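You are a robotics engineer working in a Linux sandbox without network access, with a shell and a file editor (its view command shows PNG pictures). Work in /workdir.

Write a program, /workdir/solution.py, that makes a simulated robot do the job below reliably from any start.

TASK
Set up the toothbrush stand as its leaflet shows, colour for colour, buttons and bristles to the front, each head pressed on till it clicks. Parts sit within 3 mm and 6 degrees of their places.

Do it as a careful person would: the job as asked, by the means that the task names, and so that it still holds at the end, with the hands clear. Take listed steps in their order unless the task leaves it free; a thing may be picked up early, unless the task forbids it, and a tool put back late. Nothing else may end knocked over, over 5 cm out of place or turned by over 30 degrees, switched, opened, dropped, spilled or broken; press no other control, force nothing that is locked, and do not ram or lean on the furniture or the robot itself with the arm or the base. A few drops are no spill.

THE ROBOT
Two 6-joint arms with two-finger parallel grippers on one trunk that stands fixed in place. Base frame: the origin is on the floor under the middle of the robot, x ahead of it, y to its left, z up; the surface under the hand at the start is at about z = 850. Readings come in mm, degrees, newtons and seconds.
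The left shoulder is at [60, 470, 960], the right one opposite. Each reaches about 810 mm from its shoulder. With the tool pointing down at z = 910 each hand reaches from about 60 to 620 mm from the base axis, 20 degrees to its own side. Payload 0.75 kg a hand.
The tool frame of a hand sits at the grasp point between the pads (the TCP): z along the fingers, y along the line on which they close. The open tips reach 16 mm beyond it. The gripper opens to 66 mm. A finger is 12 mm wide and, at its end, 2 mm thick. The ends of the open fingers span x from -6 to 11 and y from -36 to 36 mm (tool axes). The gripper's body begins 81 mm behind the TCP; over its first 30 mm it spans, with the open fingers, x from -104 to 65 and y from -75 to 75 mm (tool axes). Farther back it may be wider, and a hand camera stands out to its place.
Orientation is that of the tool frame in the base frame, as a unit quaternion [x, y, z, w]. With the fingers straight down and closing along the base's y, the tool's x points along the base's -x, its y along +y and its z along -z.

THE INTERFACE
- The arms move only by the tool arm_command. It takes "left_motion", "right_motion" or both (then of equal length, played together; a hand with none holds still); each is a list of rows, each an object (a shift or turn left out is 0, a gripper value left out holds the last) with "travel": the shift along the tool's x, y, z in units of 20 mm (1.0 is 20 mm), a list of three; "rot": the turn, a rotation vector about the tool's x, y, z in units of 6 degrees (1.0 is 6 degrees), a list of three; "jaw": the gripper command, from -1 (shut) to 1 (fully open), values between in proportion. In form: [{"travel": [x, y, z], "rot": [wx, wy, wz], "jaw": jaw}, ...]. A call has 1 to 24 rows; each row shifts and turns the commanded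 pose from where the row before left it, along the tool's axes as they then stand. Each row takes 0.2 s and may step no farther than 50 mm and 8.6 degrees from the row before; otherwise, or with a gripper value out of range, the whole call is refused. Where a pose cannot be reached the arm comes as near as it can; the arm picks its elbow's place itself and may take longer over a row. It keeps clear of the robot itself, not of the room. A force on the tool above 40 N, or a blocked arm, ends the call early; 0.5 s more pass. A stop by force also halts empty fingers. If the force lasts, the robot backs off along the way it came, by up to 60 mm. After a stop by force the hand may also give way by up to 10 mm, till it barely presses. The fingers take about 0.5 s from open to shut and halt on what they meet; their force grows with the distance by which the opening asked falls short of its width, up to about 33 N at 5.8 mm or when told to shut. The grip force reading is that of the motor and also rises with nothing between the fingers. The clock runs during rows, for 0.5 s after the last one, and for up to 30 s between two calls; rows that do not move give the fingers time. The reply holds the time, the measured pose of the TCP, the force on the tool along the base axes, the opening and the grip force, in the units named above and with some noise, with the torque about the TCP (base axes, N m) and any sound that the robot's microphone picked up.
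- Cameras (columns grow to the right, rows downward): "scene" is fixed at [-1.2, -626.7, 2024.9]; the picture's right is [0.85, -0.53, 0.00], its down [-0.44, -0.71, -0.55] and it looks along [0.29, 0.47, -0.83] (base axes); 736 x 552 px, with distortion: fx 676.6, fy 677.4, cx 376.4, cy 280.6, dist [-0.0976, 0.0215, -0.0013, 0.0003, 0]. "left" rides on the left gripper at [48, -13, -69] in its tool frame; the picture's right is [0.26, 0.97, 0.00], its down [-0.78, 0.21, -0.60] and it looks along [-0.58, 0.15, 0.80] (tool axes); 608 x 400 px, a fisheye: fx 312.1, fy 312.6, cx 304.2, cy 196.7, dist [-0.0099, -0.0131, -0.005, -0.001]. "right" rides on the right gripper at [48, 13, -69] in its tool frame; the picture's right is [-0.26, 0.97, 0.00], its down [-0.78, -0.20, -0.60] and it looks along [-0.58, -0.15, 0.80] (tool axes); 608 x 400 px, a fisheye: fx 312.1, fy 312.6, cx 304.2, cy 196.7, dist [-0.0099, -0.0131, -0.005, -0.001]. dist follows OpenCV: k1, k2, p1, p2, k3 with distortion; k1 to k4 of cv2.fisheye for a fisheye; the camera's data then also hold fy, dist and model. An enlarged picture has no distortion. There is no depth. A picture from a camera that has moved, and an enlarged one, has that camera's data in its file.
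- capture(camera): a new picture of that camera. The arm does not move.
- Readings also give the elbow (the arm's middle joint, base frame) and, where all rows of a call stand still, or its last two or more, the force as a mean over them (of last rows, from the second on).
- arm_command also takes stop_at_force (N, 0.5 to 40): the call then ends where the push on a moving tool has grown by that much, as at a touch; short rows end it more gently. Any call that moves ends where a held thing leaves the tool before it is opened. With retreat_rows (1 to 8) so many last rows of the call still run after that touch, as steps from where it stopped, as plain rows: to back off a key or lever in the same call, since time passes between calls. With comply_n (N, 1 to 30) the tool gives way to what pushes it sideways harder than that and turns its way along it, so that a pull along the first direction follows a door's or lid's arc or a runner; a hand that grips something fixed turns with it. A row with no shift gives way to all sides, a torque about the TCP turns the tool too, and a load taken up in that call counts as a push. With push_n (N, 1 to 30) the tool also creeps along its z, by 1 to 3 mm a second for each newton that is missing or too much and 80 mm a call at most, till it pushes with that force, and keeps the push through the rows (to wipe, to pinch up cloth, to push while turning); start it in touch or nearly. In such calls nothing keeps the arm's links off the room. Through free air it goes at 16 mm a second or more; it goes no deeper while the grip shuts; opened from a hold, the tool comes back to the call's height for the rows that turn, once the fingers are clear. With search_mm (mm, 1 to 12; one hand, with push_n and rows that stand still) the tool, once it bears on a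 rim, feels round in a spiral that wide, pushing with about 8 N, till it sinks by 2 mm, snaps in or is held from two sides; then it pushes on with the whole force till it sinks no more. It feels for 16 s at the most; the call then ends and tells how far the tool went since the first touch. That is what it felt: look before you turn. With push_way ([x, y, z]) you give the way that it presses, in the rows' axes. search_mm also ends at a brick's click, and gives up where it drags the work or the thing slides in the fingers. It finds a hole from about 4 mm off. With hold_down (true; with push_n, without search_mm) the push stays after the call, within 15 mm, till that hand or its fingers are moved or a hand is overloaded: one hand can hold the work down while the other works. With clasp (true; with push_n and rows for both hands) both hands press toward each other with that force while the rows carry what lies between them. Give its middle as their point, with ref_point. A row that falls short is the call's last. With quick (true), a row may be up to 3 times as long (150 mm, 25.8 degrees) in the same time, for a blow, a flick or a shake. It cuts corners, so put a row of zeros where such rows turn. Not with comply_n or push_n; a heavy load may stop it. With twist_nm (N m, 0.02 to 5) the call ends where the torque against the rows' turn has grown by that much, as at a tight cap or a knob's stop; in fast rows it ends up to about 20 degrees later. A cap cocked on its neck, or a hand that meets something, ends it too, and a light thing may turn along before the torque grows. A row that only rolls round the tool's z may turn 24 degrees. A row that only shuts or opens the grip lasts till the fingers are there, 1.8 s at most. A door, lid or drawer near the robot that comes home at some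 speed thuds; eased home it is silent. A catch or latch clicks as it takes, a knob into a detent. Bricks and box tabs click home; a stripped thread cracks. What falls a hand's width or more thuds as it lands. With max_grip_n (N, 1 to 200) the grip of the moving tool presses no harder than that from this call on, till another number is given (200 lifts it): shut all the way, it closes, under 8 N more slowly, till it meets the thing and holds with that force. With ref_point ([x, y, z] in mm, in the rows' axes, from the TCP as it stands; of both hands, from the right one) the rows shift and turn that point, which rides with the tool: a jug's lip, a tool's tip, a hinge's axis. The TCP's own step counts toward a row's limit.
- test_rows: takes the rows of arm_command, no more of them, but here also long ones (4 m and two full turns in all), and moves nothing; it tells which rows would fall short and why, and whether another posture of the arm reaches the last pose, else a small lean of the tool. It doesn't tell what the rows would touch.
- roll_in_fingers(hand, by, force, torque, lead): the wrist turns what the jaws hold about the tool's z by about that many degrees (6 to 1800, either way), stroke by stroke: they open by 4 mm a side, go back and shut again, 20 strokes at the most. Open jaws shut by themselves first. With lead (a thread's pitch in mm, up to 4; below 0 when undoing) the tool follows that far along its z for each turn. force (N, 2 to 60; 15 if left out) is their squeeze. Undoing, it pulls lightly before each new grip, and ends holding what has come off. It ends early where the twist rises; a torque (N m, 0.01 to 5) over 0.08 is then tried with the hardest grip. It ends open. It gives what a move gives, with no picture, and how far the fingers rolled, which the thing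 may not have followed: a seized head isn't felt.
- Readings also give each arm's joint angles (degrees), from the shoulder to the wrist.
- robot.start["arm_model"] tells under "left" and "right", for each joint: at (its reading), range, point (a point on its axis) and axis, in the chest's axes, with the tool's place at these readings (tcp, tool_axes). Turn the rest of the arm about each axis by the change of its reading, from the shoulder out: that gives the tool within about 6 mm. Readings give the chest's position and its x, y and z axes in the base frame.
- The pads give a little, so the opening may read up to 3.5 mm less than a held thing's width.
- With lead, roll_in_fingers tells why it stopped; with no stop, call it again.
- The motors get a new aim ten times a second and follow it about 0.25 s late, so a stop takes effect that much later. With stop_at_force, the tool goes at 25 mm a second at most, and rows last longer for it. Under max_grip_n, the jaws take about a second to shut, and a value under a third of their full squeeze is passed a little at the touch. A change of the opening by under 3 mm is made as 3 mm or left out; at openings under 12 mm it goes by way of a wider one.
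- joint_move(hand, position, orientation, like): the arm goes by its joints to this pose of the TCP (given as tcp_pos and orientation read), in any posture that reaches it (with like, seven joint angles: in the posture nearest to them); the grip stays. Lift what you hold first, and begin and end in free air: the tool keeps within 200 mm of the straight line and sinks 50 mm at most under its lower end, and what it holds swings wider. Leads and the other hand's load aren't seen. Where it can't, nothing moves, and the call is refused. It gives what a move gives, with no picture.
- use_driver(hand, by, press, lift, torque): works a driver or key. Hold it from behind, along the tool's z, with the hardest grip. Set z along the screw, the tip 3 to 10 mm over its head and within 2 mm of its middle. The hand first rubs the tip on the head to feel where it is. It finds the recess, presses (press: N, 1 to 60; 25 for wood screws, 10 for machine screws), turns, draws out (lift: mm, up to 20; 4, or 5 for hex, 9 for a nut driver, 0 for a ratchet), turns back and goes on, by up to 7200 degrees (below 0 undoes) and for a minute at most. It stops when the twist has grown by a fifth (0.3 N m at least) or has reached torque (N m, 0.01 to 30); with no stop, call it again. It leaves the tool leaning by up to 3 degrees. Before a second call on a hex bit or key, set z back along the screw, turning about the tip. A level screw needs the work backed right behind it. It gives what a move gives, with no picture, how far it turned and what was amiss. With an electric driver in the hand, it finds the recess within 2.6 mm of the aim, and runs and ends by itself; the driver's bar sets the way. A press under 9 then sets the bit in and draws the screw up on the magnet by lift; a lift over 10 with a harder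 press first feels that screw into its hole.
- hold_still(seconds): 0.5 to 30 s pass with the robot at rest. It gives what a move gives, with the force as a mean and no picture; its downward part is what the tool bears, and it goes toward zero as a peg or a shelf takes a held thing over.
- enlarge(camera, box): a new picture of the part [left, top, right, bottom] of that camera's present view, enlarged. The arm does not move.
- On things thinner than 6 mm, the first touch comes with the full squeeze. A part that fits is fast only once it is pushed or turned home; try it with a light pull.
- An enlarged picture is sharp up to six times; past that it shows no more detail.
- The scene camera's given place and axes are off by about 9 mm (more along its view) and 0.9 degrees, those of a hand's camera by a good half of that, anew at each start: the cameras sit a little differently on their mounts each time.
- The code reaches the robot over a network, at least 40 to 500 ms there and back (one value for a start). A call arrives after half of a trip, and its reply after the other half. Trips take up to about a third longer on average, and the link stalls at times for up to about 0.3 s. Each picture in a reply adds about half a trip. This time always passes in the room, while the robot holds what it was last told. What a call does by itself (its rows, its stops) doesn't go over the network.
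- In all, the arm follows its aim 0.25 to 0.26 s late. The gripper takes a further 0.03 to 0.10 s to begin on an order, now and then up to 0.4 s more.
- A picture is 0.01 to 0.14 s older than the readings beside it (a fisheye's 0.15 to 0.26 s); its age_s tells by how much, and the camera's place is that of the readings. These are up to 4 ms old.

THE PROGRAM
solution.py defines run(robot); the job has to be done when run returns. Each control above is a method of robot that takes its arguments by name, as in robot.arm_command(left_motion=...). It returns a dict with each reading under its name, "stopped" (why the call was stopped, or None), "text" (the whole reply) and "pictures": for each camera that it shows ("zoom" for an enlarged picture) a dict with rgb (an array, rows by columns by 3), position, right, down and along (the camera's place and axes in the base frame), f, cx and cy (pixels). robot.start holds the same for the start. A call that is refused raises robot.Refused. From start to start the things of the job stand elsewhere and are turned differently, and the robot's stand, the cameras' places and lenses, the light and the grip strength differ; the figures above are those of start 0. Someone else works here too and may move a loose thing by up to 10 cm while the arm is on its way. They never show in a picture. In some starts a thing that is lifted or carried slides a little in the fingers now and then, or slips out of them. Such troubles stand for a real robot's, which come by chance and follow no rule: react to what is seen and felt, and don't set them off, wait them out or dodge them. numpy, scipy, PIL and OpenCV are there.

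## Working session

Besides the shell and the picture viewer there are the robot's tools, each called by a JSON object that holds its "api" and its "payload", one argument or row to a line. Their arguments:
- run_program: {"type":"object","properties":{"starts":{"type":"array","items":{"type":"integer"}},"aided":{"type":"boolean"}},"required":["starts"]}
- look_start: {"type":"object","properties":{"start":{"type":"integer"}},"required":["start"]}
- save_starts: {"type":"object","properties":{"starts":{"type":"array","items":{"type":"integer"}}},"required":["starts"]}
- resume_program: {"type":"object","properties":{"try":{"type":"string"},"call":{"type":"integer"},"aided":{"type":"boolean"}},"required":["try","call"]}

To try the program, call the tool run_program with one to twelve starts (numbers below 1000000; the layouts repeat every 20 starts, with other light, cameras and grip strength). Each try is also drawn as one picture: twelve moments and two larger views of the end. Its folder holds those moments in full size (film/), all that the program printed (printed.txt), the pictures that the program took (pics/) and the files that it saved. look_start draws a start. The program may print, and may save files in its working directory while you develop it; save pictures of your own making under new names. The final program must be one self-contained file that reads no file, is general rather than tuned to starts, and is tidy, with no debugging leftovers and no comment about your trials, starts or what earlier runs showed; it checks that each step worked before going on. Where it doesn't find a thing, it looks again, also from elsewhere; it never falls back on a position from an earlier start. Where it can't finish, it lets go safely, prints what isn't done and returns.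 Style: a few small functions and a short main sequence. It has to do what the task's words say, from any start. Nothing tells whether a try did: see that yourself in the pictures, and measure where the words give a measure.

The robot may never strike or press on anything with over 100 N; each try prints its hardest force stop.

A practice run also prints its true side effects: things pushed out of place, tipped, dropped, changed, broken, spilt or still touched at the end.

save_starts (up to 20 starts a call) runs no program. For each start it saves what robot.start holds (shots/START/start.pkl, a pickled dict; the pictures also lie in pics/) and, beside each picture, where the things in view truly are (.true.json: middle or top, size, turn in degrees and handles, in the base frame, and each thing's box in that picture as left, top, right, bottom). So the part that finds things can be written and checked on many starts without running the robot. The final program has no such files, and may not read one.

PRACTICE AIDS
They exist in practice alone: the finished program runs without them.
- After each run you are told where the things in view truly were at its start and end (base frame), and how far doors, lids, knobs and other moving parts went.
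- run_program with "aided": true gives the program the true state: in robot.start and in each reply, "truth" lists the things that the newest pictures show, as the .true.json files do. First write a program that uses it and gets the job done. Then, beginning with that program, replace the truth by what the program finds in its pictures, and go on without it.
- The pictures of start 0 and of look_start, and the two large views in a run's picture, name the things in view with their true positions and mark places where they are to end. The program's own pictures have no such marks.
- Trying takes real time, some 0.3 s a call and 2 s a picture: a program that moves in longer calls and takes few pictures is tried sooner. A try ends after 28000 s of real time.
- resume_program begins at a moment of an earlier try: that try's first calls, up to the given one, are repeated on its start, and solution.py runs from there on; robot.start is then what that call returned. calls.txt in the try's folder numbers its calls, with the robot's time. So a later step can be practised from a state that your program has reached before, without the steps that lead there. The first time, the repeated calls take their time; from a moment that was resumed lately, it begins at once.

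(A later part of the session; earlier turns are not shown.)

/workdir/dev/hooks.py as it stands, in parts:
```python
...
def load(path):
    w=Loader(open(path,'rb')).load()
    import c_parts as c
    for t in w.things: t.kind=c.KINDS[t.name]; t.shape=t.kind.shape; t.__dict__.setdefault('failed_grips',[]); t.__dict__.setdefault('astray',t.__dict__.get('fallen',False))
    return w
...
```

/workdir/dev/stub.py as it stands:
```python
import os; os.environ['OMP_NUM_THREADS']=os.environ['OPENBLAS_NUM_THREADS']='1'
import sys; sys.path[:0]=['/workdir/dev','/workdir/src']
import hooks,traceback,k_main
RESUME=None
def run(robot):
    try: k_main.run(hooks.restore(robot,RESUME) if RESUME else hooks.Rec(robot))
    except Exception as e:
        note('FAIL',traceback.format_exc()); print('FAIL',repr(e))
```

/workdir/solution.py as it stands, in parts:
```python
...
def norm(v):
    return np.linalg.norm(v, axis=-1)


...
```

{"api": "run_program", "payload": {
  "starts": [96,84,81,85,87,89,82,86,91,98],
  "aided": false
}}

```text
start 96: the program ran to its end; ended at 2066 s after 1255 calls; force stops 0; side effects: none; picture: runs/047_start96/film.png
truly, at the start (base frame, mm): toothbrush stand base middle [384.0, -4.0, 869.0], turned 16.0 degrees; brush holder bar middle [318.0, 328.0, 864.0], turned -82.0 degrees; white toothbrush handle middle [393.0, 302.0, 937.0], turned -61.0 degrees; blue ring middle [473.0, 239.0, 865.0], turned -86.0 degrees; bristle cover middle [403.0, -204.0, 867.0], turned -131.0 degrees; black toothbrush handle middle [397.0, 234.0, 937.0], turned -116.0 degrees; yellow ring middle [464.0, 375.0, 865.0], turned -86.0 degrees; bristle cover middle [309.0, -359.0, 867.0], turned 61.0 degrees; pink toothbrush handle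 middle [388.0, 370.0, 937.0], turned -76.0 degrees; green ring middle [468.0, 307.0, 865.0], turned -86.0 degrees; bristle cover middle [472.0, -157.0, 867.0], turned -153.0 degrees; rinse cup middle [402.0, -148.0, 895.0], turned 80.0 degrees; mint toothpaste tube middle [494.0, -229.0, 917.0], turned -104.0 degrees; purple floss box middle [407.0, -339.0, 879.0], turned 91.0 degrees; sonic brush head middle [315.0, -158.0, 893.0], turned -113.0 degrees; sonic brush head middle [312.0, -219.0, 893.0], turned -78.0 degrees
truly, at the end (base frame, mm): toothbrush stand base middle [314.0, 37.0, 869.0], turned -83.0 degrees; brush holder bar middle [342.0, 40.0, 881.0], turned -83.0 degrees; white toothbrush handle middle [334.0, 105.0, 954.0], turned -82.0 degrees; blue ring middle [334.0, 105.0, 1012.0], turned 162.0 degrees; bristle cover middle [339.0, 38.0, 1083.0], turned -83.0 degrees; black toothbrush handle middle [342.0, 40.0, 954.0], turned -81.0 degrees; yellow ring middle [342.0, 40.0, 1012.0], turned 85.0 degrees; bristle cover middle [331.0, 102.0, 1083.0], turned 99.0 degrees; pink toothbrush handle middle [350.0, -24.0, 954.0], turned -82.0 degrees; green ring middle [350.0, -24.0, 1012.0], turned -80.0 degrees; bristle cover middle [347.0, -25.0, 1083.0], turned 8.0 degrees; rinse cup middle [276.0, 109.0, 912.0], turned -146.0 degrees; mint toothpaste tube middle [284.0, 33.0, 934.0], turned -84.0 degrees; purple floss box middle [293.0, -42.0, 896.0], turned 96.0 degrees; sonic brush head middle [332.0, 105.0, 1055.0], turned -81.0 degrees; sonic brush head middle [348.0, -24.0, 1055.0], turned -83.0 degrees
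The stand is set up.

start 84: the program ran to its end; ended at 2268 s after 1251 calls; force stops 0; side effects: none; picture: runs/047_start84/film.png
truly, at the start (base frame, mm): toothbrush stand base middle [444.0, -2.0, 869.0], turned 111.0 degrees; brush holder bar middle [360.0, 281.0, 864.0], turned -89.0 degrees; white toothbrush handle middle [434.0, 272.0, 937.0], turned -64.0 degrees; bristle cover middle [397.0, -410.0, 867.0], turned -27.0 degrees; black toothbrush handle middle [436.0, 204.0, 937.0], turned -119.0 degrees; yellow ring middle [509.0, 342.0, 865.0], turned -89.0 degrees; bristle cover middle [545.0, -213.0, 867.0], turned -149.0 degrees; pink toothbrush handle middle [433.0, 340.0, 937.0], turned -79.0 degrees; green ring middle [510.0, 274.0, 865.0], turned -89.0 degrees; bristle cover middle [457.0, -405.0, 867.0], turned -172.0 degrees; rinse cup middle [453.0, -223.0, 895.0], turned -54.0 degrees; mint toothpaste tube middle [568.0, -333.0, 917.0], turned -144.0 degrees; purple floss box middle [496.0, -361.0, 879.0], turned 26.0 degrees; sonic brush head middle [373.0, -231.0, 893.0], turned -107.0 degrees; sonic brush head middle [376.0, -292.0, 893.0], turned -72.0 degrees; sonic brush head middle [380.0, -353.0, 893.0], turned -47.0 degrees
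truly, at the end (base frame, mm): toothbrush stand base middle [352.0, -21.0, 869.0], turned -84.0 degrees; brush holder bar middle [380.0, -18.0, 881.0], turned -84.0 degrees; white toothbrush handle middle [374.0, 47.0, 954.0], turned -85.0 degrees; blue ring middle [374.0, 47.0, 1012.0], turned -158.0 degrees; bristle cover middle [371.0, 46.0, 1083.0], turned 95.0 degrees; black toothbrush handle middle [381.0, -17.0, 954.0], turned -85.0 degrees; yellow ring middle [381.0, -17.0, 1012.0], turned -37.0 degrees; bristle cover middle [384.0, -82.0, 1083.0], turned -85.0 degrees; pink toothbrush handle middle [388.0, -82.0, 954.0], turned -84.0 degrees; green ring middle [387.0, -82.0, 1012.0], turned 120.0 degrees; bristle cover middle [378.0, -18.0, 1083.0], turned 95.0 degrees; rinse cup middle [317.0, 55.0, 912.0], turned 101.0 degrees; mint toothpaste tube middle [322.0, -23.0, 934.0], turned -84.0 degrees; purple floss box middle [330.0, -99.0, 896.0], turned 96.0 degrees; sonic brush head middle [372.0, 47.0, 1055.0], turned -85.0 degrees; sonic brush head middle [386.0, -82.0, 1055.0], turned -85.0 degrees
The stand is set up.

start 81: the program ran to its end; ended at 2215 s after 1233 calls; force stops 0; side effects: none; picture: runs/047_start81/film.png
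truly, at the start (base frame, mm): toothbrush stand base middle [393.0, -8.0, 869.0], turned 17.0 degrees; brush holder bar middle [316.0, 264.0, 864.0], turned -92.0 degrees; white toothbrush handle middle [389.0, 252.0, 937.0], turned -67.0 degrees; blue ring middle [463.0, 181.0, 865.0], turned -92.0 degrees; bristle cover middle [359.0, -325.0, 867.0], turned -98.0 degrees; black toothbrush handle middle [387.0, 184.0, 937.0], turned -122.0 degrees; yellow ring middle [468.0, 317.0, 865.0], turned -92.0 degrees; bristle cover middle [338.0, -386.0, 867.0], turned 114.0 degrees; pink toothbrush handle middle [392.0, 320.0, 937.0], turned -82.0 degrees; green ring middle [465.0, 249.0, 865.0], turned -92.0 degrees; rinse cup middle [460.0, -237.0, 895.0], turned -92.0 degrees; mint toothpaste tube middle [407.0, -395.0, 917.0], turned 133.0 degrees; purple floss box middle [299.0, -427.0, 879.0], turned -175.0 degrees; sonic brush head middle [305.0, -224.0, 893.0], turned -112.0 degrees; sonic brush head middle [303.0, -285.0, 893.0], turned -77.0 degrees; sonic brush head middle [302.0, -346.0, 893.0], turned -52.0 degrees
truly, at the end (base frame, mm): toothbrush stand base middle [317.0, -20.0, 869.0], turned -88.0 degrees; brush holder bar middle [345.0, -19.0, 881.0], turned -88.0 degrees; white toothbrush handle middle [342.0, 46.0, 954.0], turned -89.0 degrees; blue ring middle [342.0, 46.0, 1012.0], turned -108.0 degrees; bristle cover middle [342.0, -19.0, 1083.0], turned -85.0 degrees; black toothbrush handle middle [345.0, -19.0, 954.0], turned -89.0 degrees; yellow ring middle [345.0, -19.0, 1012.0], turned 91.0 degrees; bristle cover middle [344.0, -83.0, 1083.0], turned -87.0 degrees; pink toothbrush handle middle [347.0, -83.0, 954.0], turned -88.0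 degrees; green ring middle [348.0, -83.0, 1012.0], turned -95.0 degrees; bristle cover middle [339.0, 48.0, 1083.0], turned 3.0 degrees; rinse cup middle [284.0, 57.0, 912.0], turned -68.0 degrees; mint toothpaste tube middle [287.0, -21.0, 934.0], turned 93.0 degrees; purple floss box middle [290.0, -96.0, 896.0], turned 93.0 degrees; sonic brush head middle [340.0, 46.0, 1055.0], turned -87.0 degrees; sonic brush head middle [343.0, -19.0, 1055.0], turned -87.0 degrees
The stand is set up.

start 85: the program ran to its end; ended at 1971 s after 1255 calls; force stops 0; side effects: none; picture: runs/047_start85/film.png
truly, at the start (base frame, mm): toothbrush stand base middle [387.0, 44.0, 869.0], turned 59.0 degrees; brush holder bar middle [317.0, 349.0, 864.0], turned -96.0 degrees; white toothbrush handle middle [389.0, 331.0, 937.0], turned -71.0 degrees; blue ring middle [457.0, 255.0, 865.0], turned -96.0 degrees; bristle cover middle [405.0, -183.0, 867.0], turned -100.0 degrees; black toothbrush handle middle [382.0, 263.0, 937.0], turned -126.0 degrees; yellow ring middle [472.0, 390.0, 865.0], turned -96.0 degrees; bristle cover middle [429.0, -291.0, 867.0], turned -40.0 degrees; pink toothbrush handle middle [397.0, 398.0, 937.0], turned -86.0 degrees; green ring middle [465.0, 323.0, 865.0], turned -96.0 degrees; bristle cover middle [361.0, -355.0, 867.0], turned -59.0 degrees; rinse cup middle [507.0, -186.0, 895.0], turned 79.0 degrees; mint toothpaste tube middle [473.0, -289.0, 917.0], turned -100.0 degrees; purple floss box middle [447.0, -397.0, 879.0], turned -13.0 degrees; sonic brush head middle [335.0, -171.0, 893.0], turned -120.0 degrees; sonic brush head middle [325.0, -231.0, 893.0], turned -85.0 degrees
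truly, at the end (base frame, mm): toothbrush stand base middle [300.0, 27.0, 869.0], turned -85.0 degrees; brush holder bar middle [328.0, 30.0, 881.0], turned -85.0 degrees; white toothbrush handle middle [322.0, 95.0, 954.0], turned -85.0 degrees; blue ring middle [321.0, 95.0, 1012.0], turned 150.0 degrees; bristle cover middle [319.0, 94.0, 1083.0], turned 5.0 degrees; black toothbrush handle middle [328.0, 30.0, 954.0], turned -85.0 degrees; yellow ring middle [328.0, 30.0, 1012.0], turned 82.0 degrees; bristle cover middle [331.0, -34.0, 1083.0], turned 97.0 degrees; pink toothbrush handle middle [333.0, -35.0, 954.0], turned -84.0 degrees; green ring middle [333.0, -35.0, 1012.0], turned -93.0 degrees; bristle cover middle [325.0, 31.0, 1083.0], turned 96.0 degrees; rinse cup middle [264.0, 101.0, 912.0], turned 86.0 degrees; mint toothpaste tube middle [270.0, 23.0, 934.0], turned -85.0 degrees; purple floss box middle [277.0, -51.0, 896.0], turned -84.0 degrees; sonic brush head middle [320.0, 95.0, 1055.0], turned -85.0 degrees; sonic brush head middle [332.0, -35.0, 1055.0], turned -85.0 degrees
The stand is set up.

start 87: the program ran to its end; ended at 1825 s after 1195 calls; force stops 0; side effects: none; picture: runs/047_start87/film.png
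truly, at the start (base frame, mm): toothbrush stand base middle [496.0, -10.0, 869.0], turned -143.0 degrees; brush holder bar middle [416.0, 268.0, 864.0], turned -94.0 degrees; white toothbrush handle middle [489.0, 253.0, 937.0], turned -69.0 degrees; blue ring middle [560.0, 181.0, 865.0], turned -94.0 degrees; bristle cover middle [471.0, -374.0, 867.0], turned -75.0 degrees; black toothbrush handle middle [484.0, 185.0, 937.0], turned -124.0 degrees; yellow ring middle [569.0, 316.0, 865.0], turned -94.0 degrees; bristle cover middle [408.0, -376.0, 867.0], turned 51.0 degrees; pink toothbrush handle middle [493.0, 321.0, 937.0], turned -84.0 degrees; green ring middle [565.0, 248.0, 865.0], turned -94.0 degrees; bristle cover middle [498.0, -281.0, 867.0], turned -41.0 degrees; rinse cup middle [584.0, -221.0, 895.0], turned -137.0 degrees; mint toothpaste tube middle [566.0, -314.0, 917.0], turned -95.0 degrees; purple floss box middle [472.0, -197.0, 879.0], turned -164.0 degrees; sonic brush head middle [420.0, -207.0, 893.0], turned -115.0 degrees; sonic brush head middle [414.0, -268.0, 893.0], turned -80.0 degrees
truly, at the end (base frame, mm): toothbrush stand base middle [412.0, -10.0, 869.0], turned -96.0 degrees; brush holder bar middle [440.0, -12.0, 881.0], turned -96.0 degrees; white toothbrush handle middle [447.0, 53.0, 954.0], turned -94.0 degrees; blue ring middle [447.0, 53.0, 1012.0], turned -176.0 degrees; bristle cover middle [438.0, -11.0, 1083.0], turned -95.0 degrees; black toothbrush handle middle [441.0, -12.0, 954.0], turned -95.0 degrees; yellow ring middle [440.0, -12.0, 1012.0], turned 2.0 degrees; bristle cover middle [444.0, 54.0, 1083.0], turned 175.0 degrees; pink toothbrush handle middle [434.0, -77.0, 954.0], turned -100.0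 degrees; green ring middle [433.0, -77.0, 1012.0], turned -22.0 degrees; bristle cover middle [431.0, -75.0, 1083.0], turned -8.0 degrees; rinse cup middle [392.0, 70.0, 912.0], turned -102.0 degrees; mint toothpaste tube middle [383.0, -7.0, 934.0], turned -96.0 degrees; purple floss box middle [374.0, -82.0, 896.0], turned 84.0 degrees; sonic brush head middle [439.0, -12.0, 1055.0], turned -94.0 degrees; sonic brush head middle [432.0, -77.0, 1055.0], turned -100.0 degrees
The stand is set up.

start 89: the program ran to its end; ended at 2418 s after 1353 calls; force stops 0; side effects: none; picture: runs/047_start89/film.png
truly, at the start (base frame, mm): toothbrush stand base middle [451.0, 47.0, 869.0], turned 171.0 degrees; brush holder bar middle [357.0, 309.0, 864.0], turned -88.0 degrees; white toothbrush handle middle [431.0, 302.0, 937.0], turned -63.0 degrees; blue ring middle [510.0, 237.0, 865.0], turned -88.0 degrees; bristle cover middle [538.0, -353.0, 867.0], turned -95.0 degrees; black toothbrush handle middle [434.0, 234.0, 937.0], turned -118.0 degrees; yellow ring middle [504.0, 373.0, 865.0], turned -88.0 degrees; bristle cover middle [425.0, -368.0, 867.0], turned -154.0 degrees; pink toothbrush handle middle [428.0, 370.0, 937.0], turned -78.0 degrees; green ring middle [507.0, 305.0, 865.0], turned -88.0 degrees; bristle cover middle [482.0, -284.0, 867.0], turned 2.0 degrees; rinse cup middle [522.0, -180.0, 895.0], turned -90.0 degrees; mint toothpaste tube middle [522.0, -265.0, 917.0], turned -90.0 degrees; purple floss box middle [376.0, -359.0, 879.0], turned 172.0 degrees; sonic brush head middle [366.0, -171.0, 893.0], turned -110.0 degrees; sonic brush head middle [366.0, -232.0, 893.0], turned -75.0 degrees
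truly, at the end (base frame, mm): toothbrush stand base middle [355.0, 25.0, 869.0], turned -86.0 degrees; brush holder bar middle [383.0, 27.0, 881.0], turned -86.0 degrees; white toothbrush handle middle [379.0, 92.0, 954.0], turned -86.0 degrees; blue ring middle [378.0, 92.0, 1012.0], turned 161.0 degrees; bristle cover middle [380.0, 29.0, 1083.0], turned -86.0 degrees; black toothbrush handle middle [383.0, 28.0, 954.0], turned -86.0 degrees; yellow ring middle [383.0, 28.0, 1012.0], turned -33.0 degrees; bristle cover middle [384.0, -37.0, 1083.0], turned -176.0 degrees; pink toothbrush handle middle [387.0, -38.0, 954.0], turned -87.0 degrees; green ring middle [388.0, -38.0, 1012.0], turned -76.0 degrees; bristle cover middle [376.0, 92.0, 1083.0], turned -175.0 degrees; rinse cup middle [321.0, 100.0, 912.0], turned -64.0 degrees; mint toothpaste tube middle [325.0, 23.0, 934.0], turned -87.0 degrees; purple floss box middle [331.0, -52.0, 896.0], turned -85.0 degrees; sonic brush head middle [377.0, 92.0, 1055.0], turned -85.0 degrees; sonic brush head middle [381.0, 28.0, 1055.0], turned -86.0 degrees
The stand is set up.

start 82: the program ran to its end; ended at 1944 s after 1286 calls; force stops 0; side effects: none; picture: runs/047_start82/film.png
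truly, at the start (base frame, mm): toothbrush stand base middle [453.0, 38.0, 869.0], turned -6.0 degrees; brush holder bar middle [411.0, 382.0, 864.0], turned -85.0 degrees; white toothbrush handle middle [485.0, 378.0, 937.0], turned -60.0 degrees; blue ring middle [566.0, 316.0, 865.0], turned -85.0 degrees; bristle cover middle [580.0, -297.0, 867.0], turned 93.0 degrees; black toothbrush handle middle [491.0, 310.0, 937.0], turned -115.0 degrees; yellow ring middle [555.0, 452.0, 865.0], turned -85.0 degrees; bristle cover middle [464.0, -152.0, 867.0], turned 105.0 degrees; pink toothbrush handle middle [480.0, 446.0, 937.0], turned -75.0 degrees; green ring middle [561.0, 384.0, 865.0], turned -85.0 degrees; bristle cover middle [451.0, -313.0, 867.0], turned -64.0 degrees; rinse cup middle [532.0, -104.0, 895.0], turned -30.0 degrees; mint toothpaste tube middle [506.0, -205.0, 917.0], turned -158.0 degrees; purple floss box middle [520.0, -263.0, 879.0], turned -102.0 degrees; sonic brush head middle [414.0, -118.0, 893.0], turned -104.0 degrees; sonic brush head middle [420.0, -179.0, 893.0], turned -69.0 degrees
truly, at the end (base frame, mm): toothbrush stand base middle [409.0, 81.0, 869.0], turned -87.0 degrees; brush holder bar middle [437.0, 82.0, 881.0], turned -87.0 degrees; white toothbrush handle middle [434.0, 147.0, 954.0], turned -84.0 degrees; blue ring middle [434.0, 147.0, 1012.0], turned 143.0 degrees; bristle cover middle [431.0, 147.0, 1083.0], turned 93.0 degrees; black toothbrush handle middle [437.0, 82.0, 954.0], turned -89.0 degrees; yellow ring middle [437.0, 82.0, 1012.0], turned -52.0 degrees; bristle cover middle [437.0, 17.0, 1083.0], turned -176.0 degrees; pink toothbrush handle middle [440.0, 18.0, 954.0], turned -86.0 degrees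; green ring middle [440.0, 18.0, 1012.0], turned -83.0 degrees; bristle cover middle [435.0, 82.0, 1083.0], turned -89.0 degrees; rinse cup middle [377.0, 157.0, 912.0], turned 2.0 degrees; mint toothpaste tube middle [379.0, 80.0, 934.0], turned -87.0 degrees; purple floss box middle [383.0, 5.0, 896.0], turned -88.0 degrees; sonic brush head middle [432.0, 147.0, 1055.0], turned -86.0 degrees; sonic brush head middle [439.0, 18.0, 1055.0], turned -86.0 degrees
The stand is set up.

start 86: the program ran to its end; ended at 1963 s after 1212 calls; force stops 0; side effects: none; picture: runs/047_start86/film.png
truly, at the start (base frame, mm): toothbrush stand base middle [446.0, 58.0, 869.0], turned -180.0 degrees; brush holder bar middle [369.0, 292.0, 864.0], turned -88.0 degrees; white toothbrush handle middle [443.0, 285.0, 937.0], turned -63.0 degrees; blue ring middle [522.0, 220.0, 865.0], turned -88.0 degrees; bristle cover middle [537.0, -354.0, 867.0], turned -105.0 degrees; black toothbrush handle middle [446.0, 217.0, 937.0], turned -118.0 degrees; yellow ring middle [516.0, 356.0, 865.0], turned -88.0 degrees; bristle cover middle [412.0, -226.0, 867.0], turned 27.0 degrees; pink toothbrush handle middle [440.0, 353.0, 937.0], turned -78.0 degrees; green ring middle [519.0, 288.0, 865.0], turned -88.0 degrees; bristle cover middle [439.0, -397.0, 867.0], turned -17.0 degrees; rinse cup middle [502.0, -217.0, 895.0], turned -85.0 degrees; mint toothpaste tube middle [510.0, -302.0, 917.0], turned -85.0 degrees; purple floss box middle [483.0, -363.0, 879.0], turned -49.0 degrees; sonic brush head middle [346.0, -224.0, 893.0], turned -105.0 degrees; sonic brush head middle [352.0, -284.0, 893.0], turned -70.0 degrees
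truly, at the end (base frame, mm): toothbrush stand base middle [370.0, -18.0, 869.0], turned -85.0 degrees; brush holder bar middle [398.0, -16.0, 881.0], turned -85.0 degrees; white toothbrush handle middle [392.0, 49.0, 954.0], turned -85.0 degrees; blue ring middle [392.0, 49.0, 1012.0], turned -132.0 degrees; bristle cover middle [400.0, -82.0, 1083.0], turned 94.0 degrees; black toothbrush handle middle [398.0, -16.0, 954.0], turned -85.0 degrees; yellow ring middle [398.0, -15.0, 1012.0], turned -53.0 degrees; bristle cover middle [395.0, -15.0, 1083.0], turned -176.0 degrees; pink toothbrush handle middle [403.0, -81.0, 954.0], turned -85.0 degrees; green ring middle [403.0, -81.0, 1012.0], turned -60.0 degrees; bristle cover middle [389.0, 49.0, 1083.0], turned 5.0 degrees; rinse cup middle [334.0, 58.0, 912.0], turned -68.0 degrees; mint toothpaste tube middle [340.0, -21.0, 934.0], turned 95.0 degrees; purple floss box middle [346.0, -96.0, 896.0], turned 94.0 degrees; sonic brush head middle [402.0, -81.0, 1055.0], turned -86.0 degrees; sonic brush head middle [396.0, -16.0, 1055.0], turned -86.0 degrees
The stand is set up.

start 91: the program ran to its end; ended at 1777 s after 1127 calls; force stops 0; side effects: none; picture: runs/047_start91/film.png
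truly, at the start (base frame, mm): toothbrush stand base middle [466.0, 63.0, 869.0], turned -93.0 degrees; brush holder bar middle [320.0, 119.0, 859.0], turned 101.0 degrees; white toothbrush handle middle [394.0, 376.0, 937.0], turned -65.0 degrees; blue ring middle [470.0, 308.0, 865.0], turned -90.0 degrees; bristle cover middle [405.0, -301.0, 867.0], turned 135.0 degrees; black toothbrush handle middle [394.0, 308.0, 937.0], turned -120.0 degrees; yellow ring middle [470.0, 444.0, 865.0], turned -90.0 degrees; bristle cover middle [522.0, -308.0, 867.0], turned 139.0 degrees; pink toothbrush handle middle [394.0, 444.0, 937.0], turned -80.0 degrees; green ring middle [470.0, 376.0, 865.0], turned -90.0 degrees; bristle cover middle [501.0, -190.0, 867.0], turned -116.0 degrees; rinse cup middle [432.0, -128.0, 895.0], turned -19.0 degrees; mint toothpaste tube middle [332.0, -331.0, 917.0], turned -174.0 degrees; purple floss box middle [454.0, -219.0, 879.0], turned 75.0 degrees; sonic brush head middle [323.0, -137.0, 893.0], turned -106.0 degrees; sonic brush head middle [327.0, -198.0, 893.0], turned -71.0 degrees
truly, at the end (base frame, mm): toothbrush stand base middle [316.0, 57.0, 869.0], turned -93.0 degrees; brush holder bar middle [344.0, 55.0, 881.0], turned -94.0 degrees; white toothbrush handle middle [348.0, 120.0, 954.0], turned -94.0 degrees; blue ring middle [347.0, 120.0, 1012.0], turned -121.0 degrees; bristle cover middle [345.0, 121.0, 1083.0], turned 88.0 degrees; black toothbrush handle middle [345.0, 56.0, 954.0], turned -94.0 degrees; yellow ring middle [344.0, 56.0, 1012.0], turned 44.0 degrees; bristle cover middle [342.0, 57.0, 1083.0], turned 178.0 degrees; pink toothbrush handle middle [340.0, -10.0, 954.0], turned -92.0 degrees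; green ring middle [340.0, -10.0, 1012.0], turned -5.0 degrees; bristle cover middle [338.0, -9.0, 1083.0], turned 86.0 degrees; rinse cup middle [292.0, 137.0, 912.0], turned -1.0 degrees; mint toothpaste tube middle [286.0, 60.0, 934.0], turned 88.0 degrees; purple floss box middle [281.0, -15.0, 896.0], turned 87.0 degrees; sonic brush head middle [346.0, 120.0, 1055.0], turned -95.0 degrees; sonic brush head middle [343.0, 56.0, 1055.0], turned -93.0 degrees
The stand is set up.

start 98: the program ran to its end; ended at 2064 s after 1151 calls; force stops 0; side effects: none; picture: runs/047_start98/film.png
truly, at the start (base frame, mm): toothbrush stand base middle [377.0, 19.0, 869.0], turned 162.0 degrees; brush holder bar middle [321.0, 285.0, 864.0], turned -89.0 degrees; white toothbrush handle middle [396.0, 276.0, 937.0], turned -64.0 degrees; blue ring middle [473.0, 210.0, 865.0], turned -89.0 degrees; bristle cover middle [361.0, -237.0, 867.0], turned -82.0 degrees; black toothbrush handle middle [397.0, 208.0, 937.0], turned -119.0 degrees; yellow ring middle [470.0, 346.0, 865.0], turned -89.0 degrees; bristle cover middle [287.0, -421.0, 867.0], turned 98.0 degrees; pink toothbrush handle middle [394.0, 344.0, 937.0], turned -79.0 degrees; green ring middle [472.0, 278.0, 865.0], turned -89.0 degrees; bristle cover middle [370.0, -384.0, 867.0], turned -48.0 degrees; rinse cup middle [445.0, -233.0, 895.0], turned -82.0 degrees; mint toothpaste tube middle [457.0, -317.0, 917.0], turned -82.0 degrees; purple floss box middle [384.0, -318.0, 879.0], turned -146.0 degrees; sonic brush head middle [290.0, -246.0, 893.0], turned -102.0 degrees; sonic brush head middle [298.0, -307.0, 893.0], turned -67.0 degrees
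truly, at the end (base frame, mm): toothbrush stand base middle [315.0, -20.0, 869.0], turned -89.0 degrees; brush holder bar middle [343.0, -19.0, 881.0], turned -89.0 degrees; white toothbrush handle middle [342.0, 46.0, 954.0], turned -88.0 degrees; blue ring middle [342.0, 46.0, 1012.0], turned -176.0 degrees; bristle cover middle [340.0, -83.0, 1083.0], turned 0.0 degrees; black toothbrush handle middle [343.0, -19.0, 954.0], turned -91.0 degrees; yellow ring middle [343.0, -19.0, 1012.0], turned 94.0 degrees; bristle cover middle [339.0, 47.0, 1083.0], turned -89.0 degrees; pink toothbrush handle middle [343.0, -84.0, 954.0], turned -90.0 degrees; green ring middle [343.0, -84.0, 1012.0], turned 91.0 degrees; bristle cover middle [340.0, -18.0, 1083.0], turned -179.0 degrees; rinse cup middle [285.0, 57.0, 912.0], turned -62.0 degrees; mint toothpaste tube middle [285.0, -20.0, 934.0], turned -90.0 degrees; purple floss box middle [286.0, -96.0, 896.0], turned 93.0 degrees; sonic brush head middle [340.0, 46.0, 1055.0], turned -89.0 degrees; sonic brush head middle [341.0, -84.0, 1055.0], turned -91.0 degrees
The stand is set up.
```

```bash
cd /workdir; cp solution.py tmp/solution_047.py; cp -r src tmp/src_047; cat > dev/judge.py <<'E'
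"judges transcribed true end poses: name x y z yaw; ..."
import sys,numpy as np
W=lambda a,p:(a+p/2)%p-p/2
PL=dict(bar=[(0,27.9,881)],w=[(-65,27.9,954)],k=[(0,27.9,954)],p=[(65,27.9,954)],b=[(-65,27.9,1012.4)],y=[(0,27.9,1012.4)],g=[(65,27.9,1012.4)],
  h=[(x,26.2,1055) for x in(-65,0,65)],c=[(x,25,1083) for x in(-65,0,65)],cup=[(-78,-28.9,912)],t=[(0,-30,934)],f=[(75,-30,896)])
PER=dict(bar=180,w=360,k=360,p=360,h=360,c=90,t=180,f=180)
for line in open(sys.argv[1]):
    s,rest=line.split(':'); items=[i.split() for i in rest.split(';')]; B=np.array(items[0][1:],float); a=np.radians(B[3]); R=np.array([[np.cos(a),np.sin(a),0],[-np.sin(a),np.cos(a),0],[0,0,1]])
    d,t=[],[]
    for n,*v in items[1:]:
        v=np.array(v,float); p=R@(v[:3]-[B[0],B[1],0]); d.append((min(np.linalg.norm(p-q) for q in PL[n]),n))
        if n in PER: t.append((abs(W(v[3]-B[3],PER[n])),n))
    print(s,'worst mm',[(round(x,1),n) for x,n in sorted(d)[::-1][:3]],'worst deg',sorted(t)[::-1][:3])
E
cat > tmp/end047.txt <<'E'
96:B 314 37 869 -83;bar 342 40 881 -83;w 334 105 954 -82;b 334 105 1012 0;c 339 38 1083 -83;k 342 40 954 -81;y 342 40 1012 0;c 331 102 1083 99;p 350 -24 954 -82;g 350 -24 1012 0;c 347 -25 1083 8;cup 276 109 912 0;t 284 33 934 -84;f 293 -42 896 96;h 332 105 1055 -81;h 348 -24 1055 -83
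84:B 352 -21 869 -84;bar 380 -18 881 -84;w 374 47 954 -85;b 374 47 1012 0;c 371 46 1083 95;k 381 -17 954 -85;y 381 -17 1012 0;c 384 -82 1083 -85;p 388 -82 954 -84;g 387 -82 1012 0;c 378 -18 1083 95;cup 317 55 912 0;t 322 -23 934 -84;f 330 -99 896 96;h 372 47 1055 -85;h 386 -82 1055 -85
81:B 317 -20 869 -88;bar 345 -19 881 -88;w 342 46 954 -89;b 342 46 1012 0;c 342 -19 1083 -85;k 345 -19 954 -89;y 345 -19 1012 0;c 344 -83 1083 -87;p 347 -83 954 -88;g 348 -83 1012 0;c 339 48 1083 3;cup 284 57 912 0;t 287 -21 934 93;f 290 -96 896 93;h 340 46 1055 -87;h 343 -19 1055 -87
85:B 300 27 869 -85;bar 328 30 881 -85;w 322 95 954 -85;b 321 95 1012 0;c 319 94 1083 5;k 328 30 954 -85;y 328 30 1012 0;c 331 -34 1083 97;p 333 -35 954 -84;g 333 -35 1012 0;c 325 31 1083 96;cup 264 101 912 0;t 270 23 934 -85;f 277 -51 896 -84;h 320 95 1055 -85;h 332 -35 1055 -85
87:B 412 -10 869 -96;bar 440 -12 881 -96;w 447 53 954 -94;b 447 53 1012 0;c 438 -11 1083 -95;k 441 -12 954 -95;y 440 -12 1012 0;c 444 54 1083 175;p 434 -77 954 -100;g 433 -77 1012 0;c 431 -75 1083 -8;cup 392 70 912 0;t 383 -7 934 -96;f 374 -82 896 84;h 439 -12 1055 -94;h 432 -77 1055 -100
89:B 355 25 869 -86;bar 383 27 881 -86;w 379 92 954 -86;b 378 92 1012 0;c 380 29 1083 -86;k 383 28 954 -86;y 383 28 1012 0;c 384 -37 1083 -176;p 387 -38 954 -87;g 388 -38 1012 0;c 376 92 1083 -175;cup 321 100 912 0;t 325 23 934 -87;f 331 -52 896 -85;h 377 92 1055 -85;h 381 28 1055 -86
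82:B 409 81 869 -87;bar 437 82 881 -87;w 434 147 954 -84;b 434 147 1012 0;c 431 147 1083 93;k 437 82 954 -89;y 437 82 1012 0;c 437 17 1083 -176;p 440 18 954 -86;g 440 18 1012 0;c 435 82 1083 -89;cup 377 157 912 0;t 379 80 934 -87;f 383 5 896 -88;h 432 147 1055 -86;h 439 18 1055 -86
86:B 370 -18 869 -85;bar 398 -16 881 -85;w 392 49 954 -85;b 392 49 1012 0;c 400 -82 1083 94;k 398 -16 954 -85;y 398 -15 1012 0;c 395 -15 1083 -176;p 403 -81 954 -85;g 403 -81 1012 0;c 389 49 1083 5;cup 334 58 912 0;t 340 -21 934 95;f 346 -96 896 94;h 402 -81 1055 -86;h 396 -16 1055 -86
91:B 316 57 869 -93;bar 344 55 881 -94;w 348 120 954 -94;b 347 120 1012 0;c 345 121 1083 88;k 345 56 954 -94;y 344 56 1012 0;c 342 57 1083 178;p 340 -10 954 -92;g 340 -10 1012 0;c 338 -9 1083 86;cup 292 137 912 0;t 286 60 934 88;f 281 -15 896 87;h 346 120 1055 -95;h 343 56 1055 -93
98:B 315 -20 869 -89;bar 343 -19 881 -89;w 342 46 954 -88;b 342 46 1012 0;c 340 -83 1083 0;k 343 -19 954 -91;y 343 -19 1012 0;c 339 47 1083 -89;p 343 -84 954 -90;g 343 -84 1012 0;c 340 -18 1083 -179;cup 285 57 912 0;t 285 -20 934 -90;f 286 -96 896 93;h 340 46 1055 -89;h 341 -84 1055 -91
E
python dev/judge.py tmp/end047.txt | sed 's/np.float64//g'
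```

```text
96 worst mm [((2.6), 'c'), ((2.1), 'c'), ((1.9), 'cup')] worst deg [((2.0), 'k'), ((2.0), 'h'), ((2.0), 'c')]
84 worst mm [((2.4), 'cup'), ((1.7), 'y'), ((1.7), 'k')] worst deg [((1.0), 'w'), ((1.0), 'k'), ((1.0), 'h')]
81 worst mm [((2.3), 'c'), ((1.4), 'cup'), ((1.4), 'g')] worst deg [((3.0), 'c'), ((1.0), 'w'), ((1.0), 't')]
85 worst mm [((1.8), 'c'), ((1.6), 'c'), ((1.4), 'b')] worst deg [((2.0), 'c'), ((1.0), 'p'), ((1.0), 'f')]
87 worst mm [((2.4), 'c'), ((2.0), 'c'), ((2.0), 'c')] worst deg [((4.0), 'p'), ((4.0), 'h'), ((2.0), 'w')]
89 worst mm [((2.3), 'c'), ((1.2), 'c'), ((1.2), 'h')] worst deg [((1.0), 't'), ((1.0), 'p'), ((1.0), 'h')]
82 worst mm [((1.1), 'c'), ((1.0), 'cup'), ((0.8), 'b')] worst deg [((3.0), 'w'), ((2.0), 'k'), ((2.0), 'c')]
86 worst mm [((1.5), 'c'), ((0.9), 'f'), ((0.9), 'cup')] worst deg [((1.0), 'h'), ((1.0), 'h'), ((1.0), 'f')]
91 worst mm [((1.7), 'f'), ((1.7), 'c'), ((1.4), 't')] worst deg [((2.0), 'h'), ((1.0), 'w'), ((1.0), 't')]
98 worst mm [((1.9), 'c'), ((1.6), 'c'), ((1.6), 'c')] worst deg [((2.0), 'k'), ((2.0), 'h'), ((2.0), 'f')]
```

View /workdir/runs/047_start87/film.png

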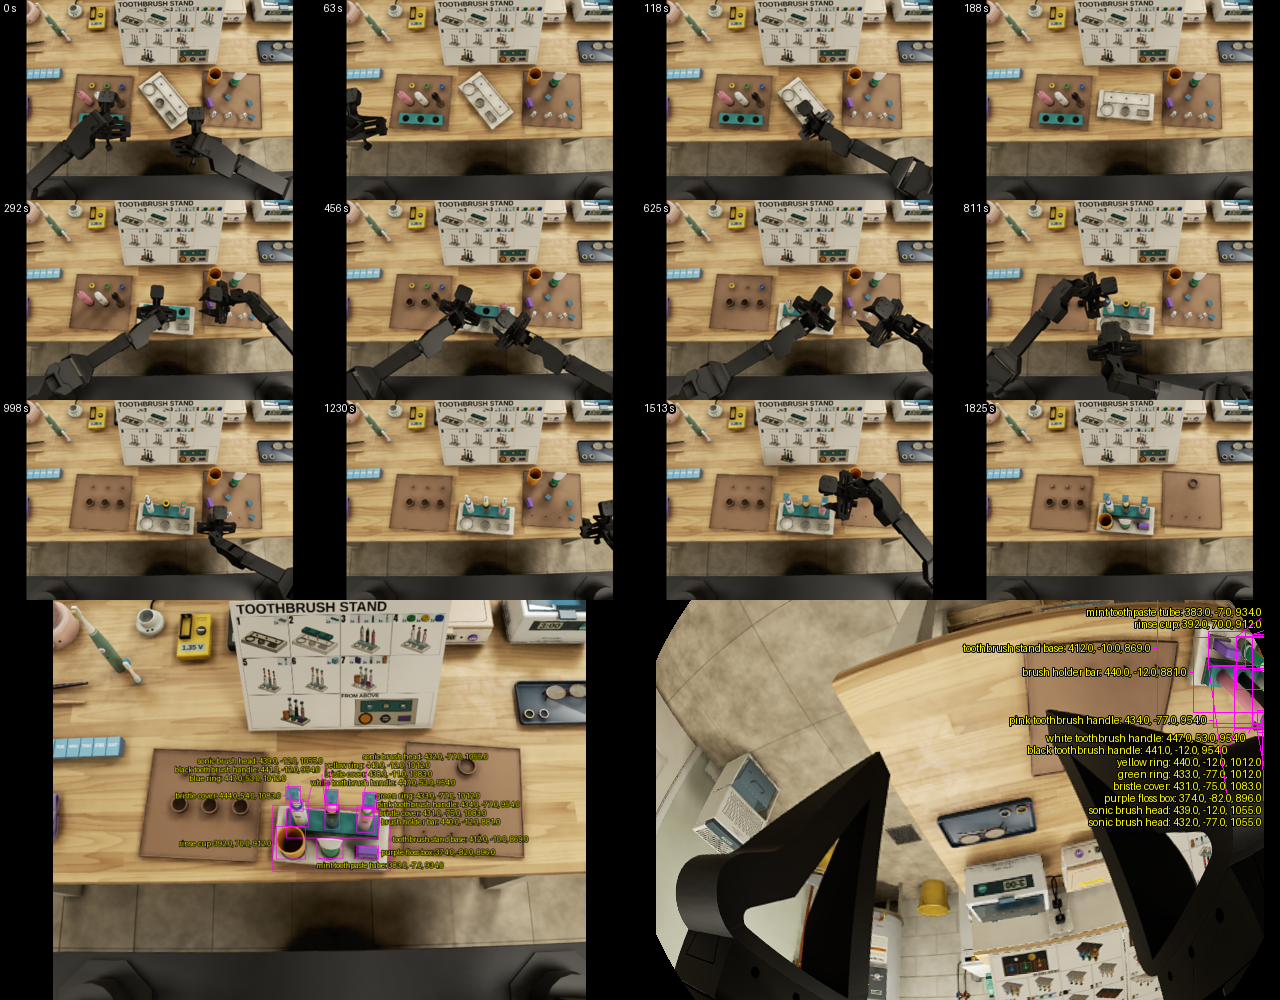

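```bash
cd /workdir; python - <<'E'
import numpy as np
out=[]
for line in open('/workdir/tmp/end047.txt'):
    s,rest=line.split(':'); items=[i.split() for i in rest.split(';')]; B=np.array(items[0][1:],float); a=np.radians(B[3]); R=np.array([[np.cos(a),np.sin(a)],[-np.sin(a),np.cos(a)]])
    P={}
    for n,*v in items[1:]: P.setdefault(n,[]).append(R@(np.array(v[:2],float)-B[:2]))
    row=[]
    for h,r in('wb','ky','pg'):
        ax=(P[h][0]+P[r][0])/2; c=min(P['c'],key=lambda c:np.linalg.norm(c-ax)); row.append(c-ax)
    out.append(row); print(s,np.round(row,1).tolist())
out=np.array(out); print('mean',out.mean(0).round(1).tolist(),'sd',out.std(0).round(1).tolist())
E
grep -l -i "cover" shots/0/*.true.json start0/pics/*.json 2>/dev/null | head -2; python - <<'E'
import json,glob
f=glob.glob('/workdir/shots/0/**/*scene*.true.json',recursive=True)
d=json.load(open(f[0])); t=d['things'] if isinstance(d,dict) else d
print(list(d) if isinstance(d,dict) else '')
for x in t:
    if any(w in x['name'] for w in('cover','head','base')): print(x)
E
```

```text
96 [[2.6, -3.3], [1.6, -3.2], [0.6, -3.1]]
84 [[0.7, -3.1], [0.7, -3.1], [-0.4, -3.5]]
81 [[-2.1, -2.9], [-0.1, -3.0], [-0.1, -3.5]]
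85 [[0.8, -2.6], [-1.3, -2.9], [-1.2, -1.9]]
87 [[-0.7, -3.1], [-0.7, -2.6], [-1.7, -2.7]]
89 [[-0.2, -2.5], [-1.2, -2.9], [-1.2, -3.4]]
82 [[-0.2, -3.0], [-0.1, -2.0], [0.8, -3.0]]
86 [[-0.3, -3.0], [-0.8, -2.9], [0.7, -3.1]]
91 [[-0.9, -2.5], [-0.9, -2.5], [-0.9, -2.0]]
98 [[-1.1, -3.0], [-1.1, -3.0], [-1.1, -3.0]]
mean [[-0.1, -2.9], [-0.4, -2.8], [-0.4, -2.9]] sd [[1.2, 0.3], [0.9, 0.3], [0.9, 0.5]]
['time_s', 'things']
{'name': 'toothbrush stand base', 'centre': [383.0, 60.0, 869.0], 'size': [240.0, 120.0, 38.0], 'yaw': 175.0, 'tilt': 0, 'foot_top_z': [850.0, 888.0], 'box': [298, 221, 429, 311]}
{'name': 'bristle cover', 'centre': [368.0, -314.0, 867.0], 'size': [21.0, 21.0, 24.0], 'yaw': 140.0, 'tilt': 0, 'foot_top_z': [855.0, 879.0], 'box': [459, 404, 473, 421]}
{'name': 'bristle cover', 'centre': [307.0, -368.0, 867.0], 'size': [21.0, 21.0, 24.0], 'yaw': 18.0, 'tilt': 0, 'foot_top_z': [855.0, 879.0], 'box': [446, 444, 464, 465]}
{'name': 'bristle cover', 'centre': [359.0, -384.0, 867.0], 'size': [21.0, 21.0, 24.0], 'yaw': 116.0, 'tilt': 0, 'foot_top_z': [855.0, 879.0], 'box': [476, 436, 494, 456]}
{'name': 'sonic brush head', 'centre': [296.0, -203.0, 893.0], 'size': [15.0, 19.0, 76.0], 'yaw': -104.0, 'tilt': 0, 'foot_top_z': [855.0, 931.0], 'box': [393, 366, 404, 390]}
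{'name': 'sonic brush head', 'centre': [302.0, -264.0, 893.0], 'size': [15.0, 19.0, 76.0], 'yaw': -69.0, 'tilt': 0, 'foot_top_z': [855.0, 931.0], 'box': [416, 390, 425, 414]}
{'name': 'sonic brush head', 'centre': [308.0, -324.0, 893.0], 'size': [15.0, 19.0, 76.0], 'yaw': -44.0, 'tilt': 0, 'foot_top_z': [855.0, 931.0], 'box': [437, 417, 448, 439]}
```

```bash
cd /workdir
cp dev/stub.py solution.py; for d in runs/02* runs/03* runs/040* runs/041* runs/042*; do case $d in *023_start4*) ;; *) rm -rf $d/ov;; esac; done; cat runs/047_*/printed.txt | sort | uniq -c
```

```text
     10 The stand is set up.
```

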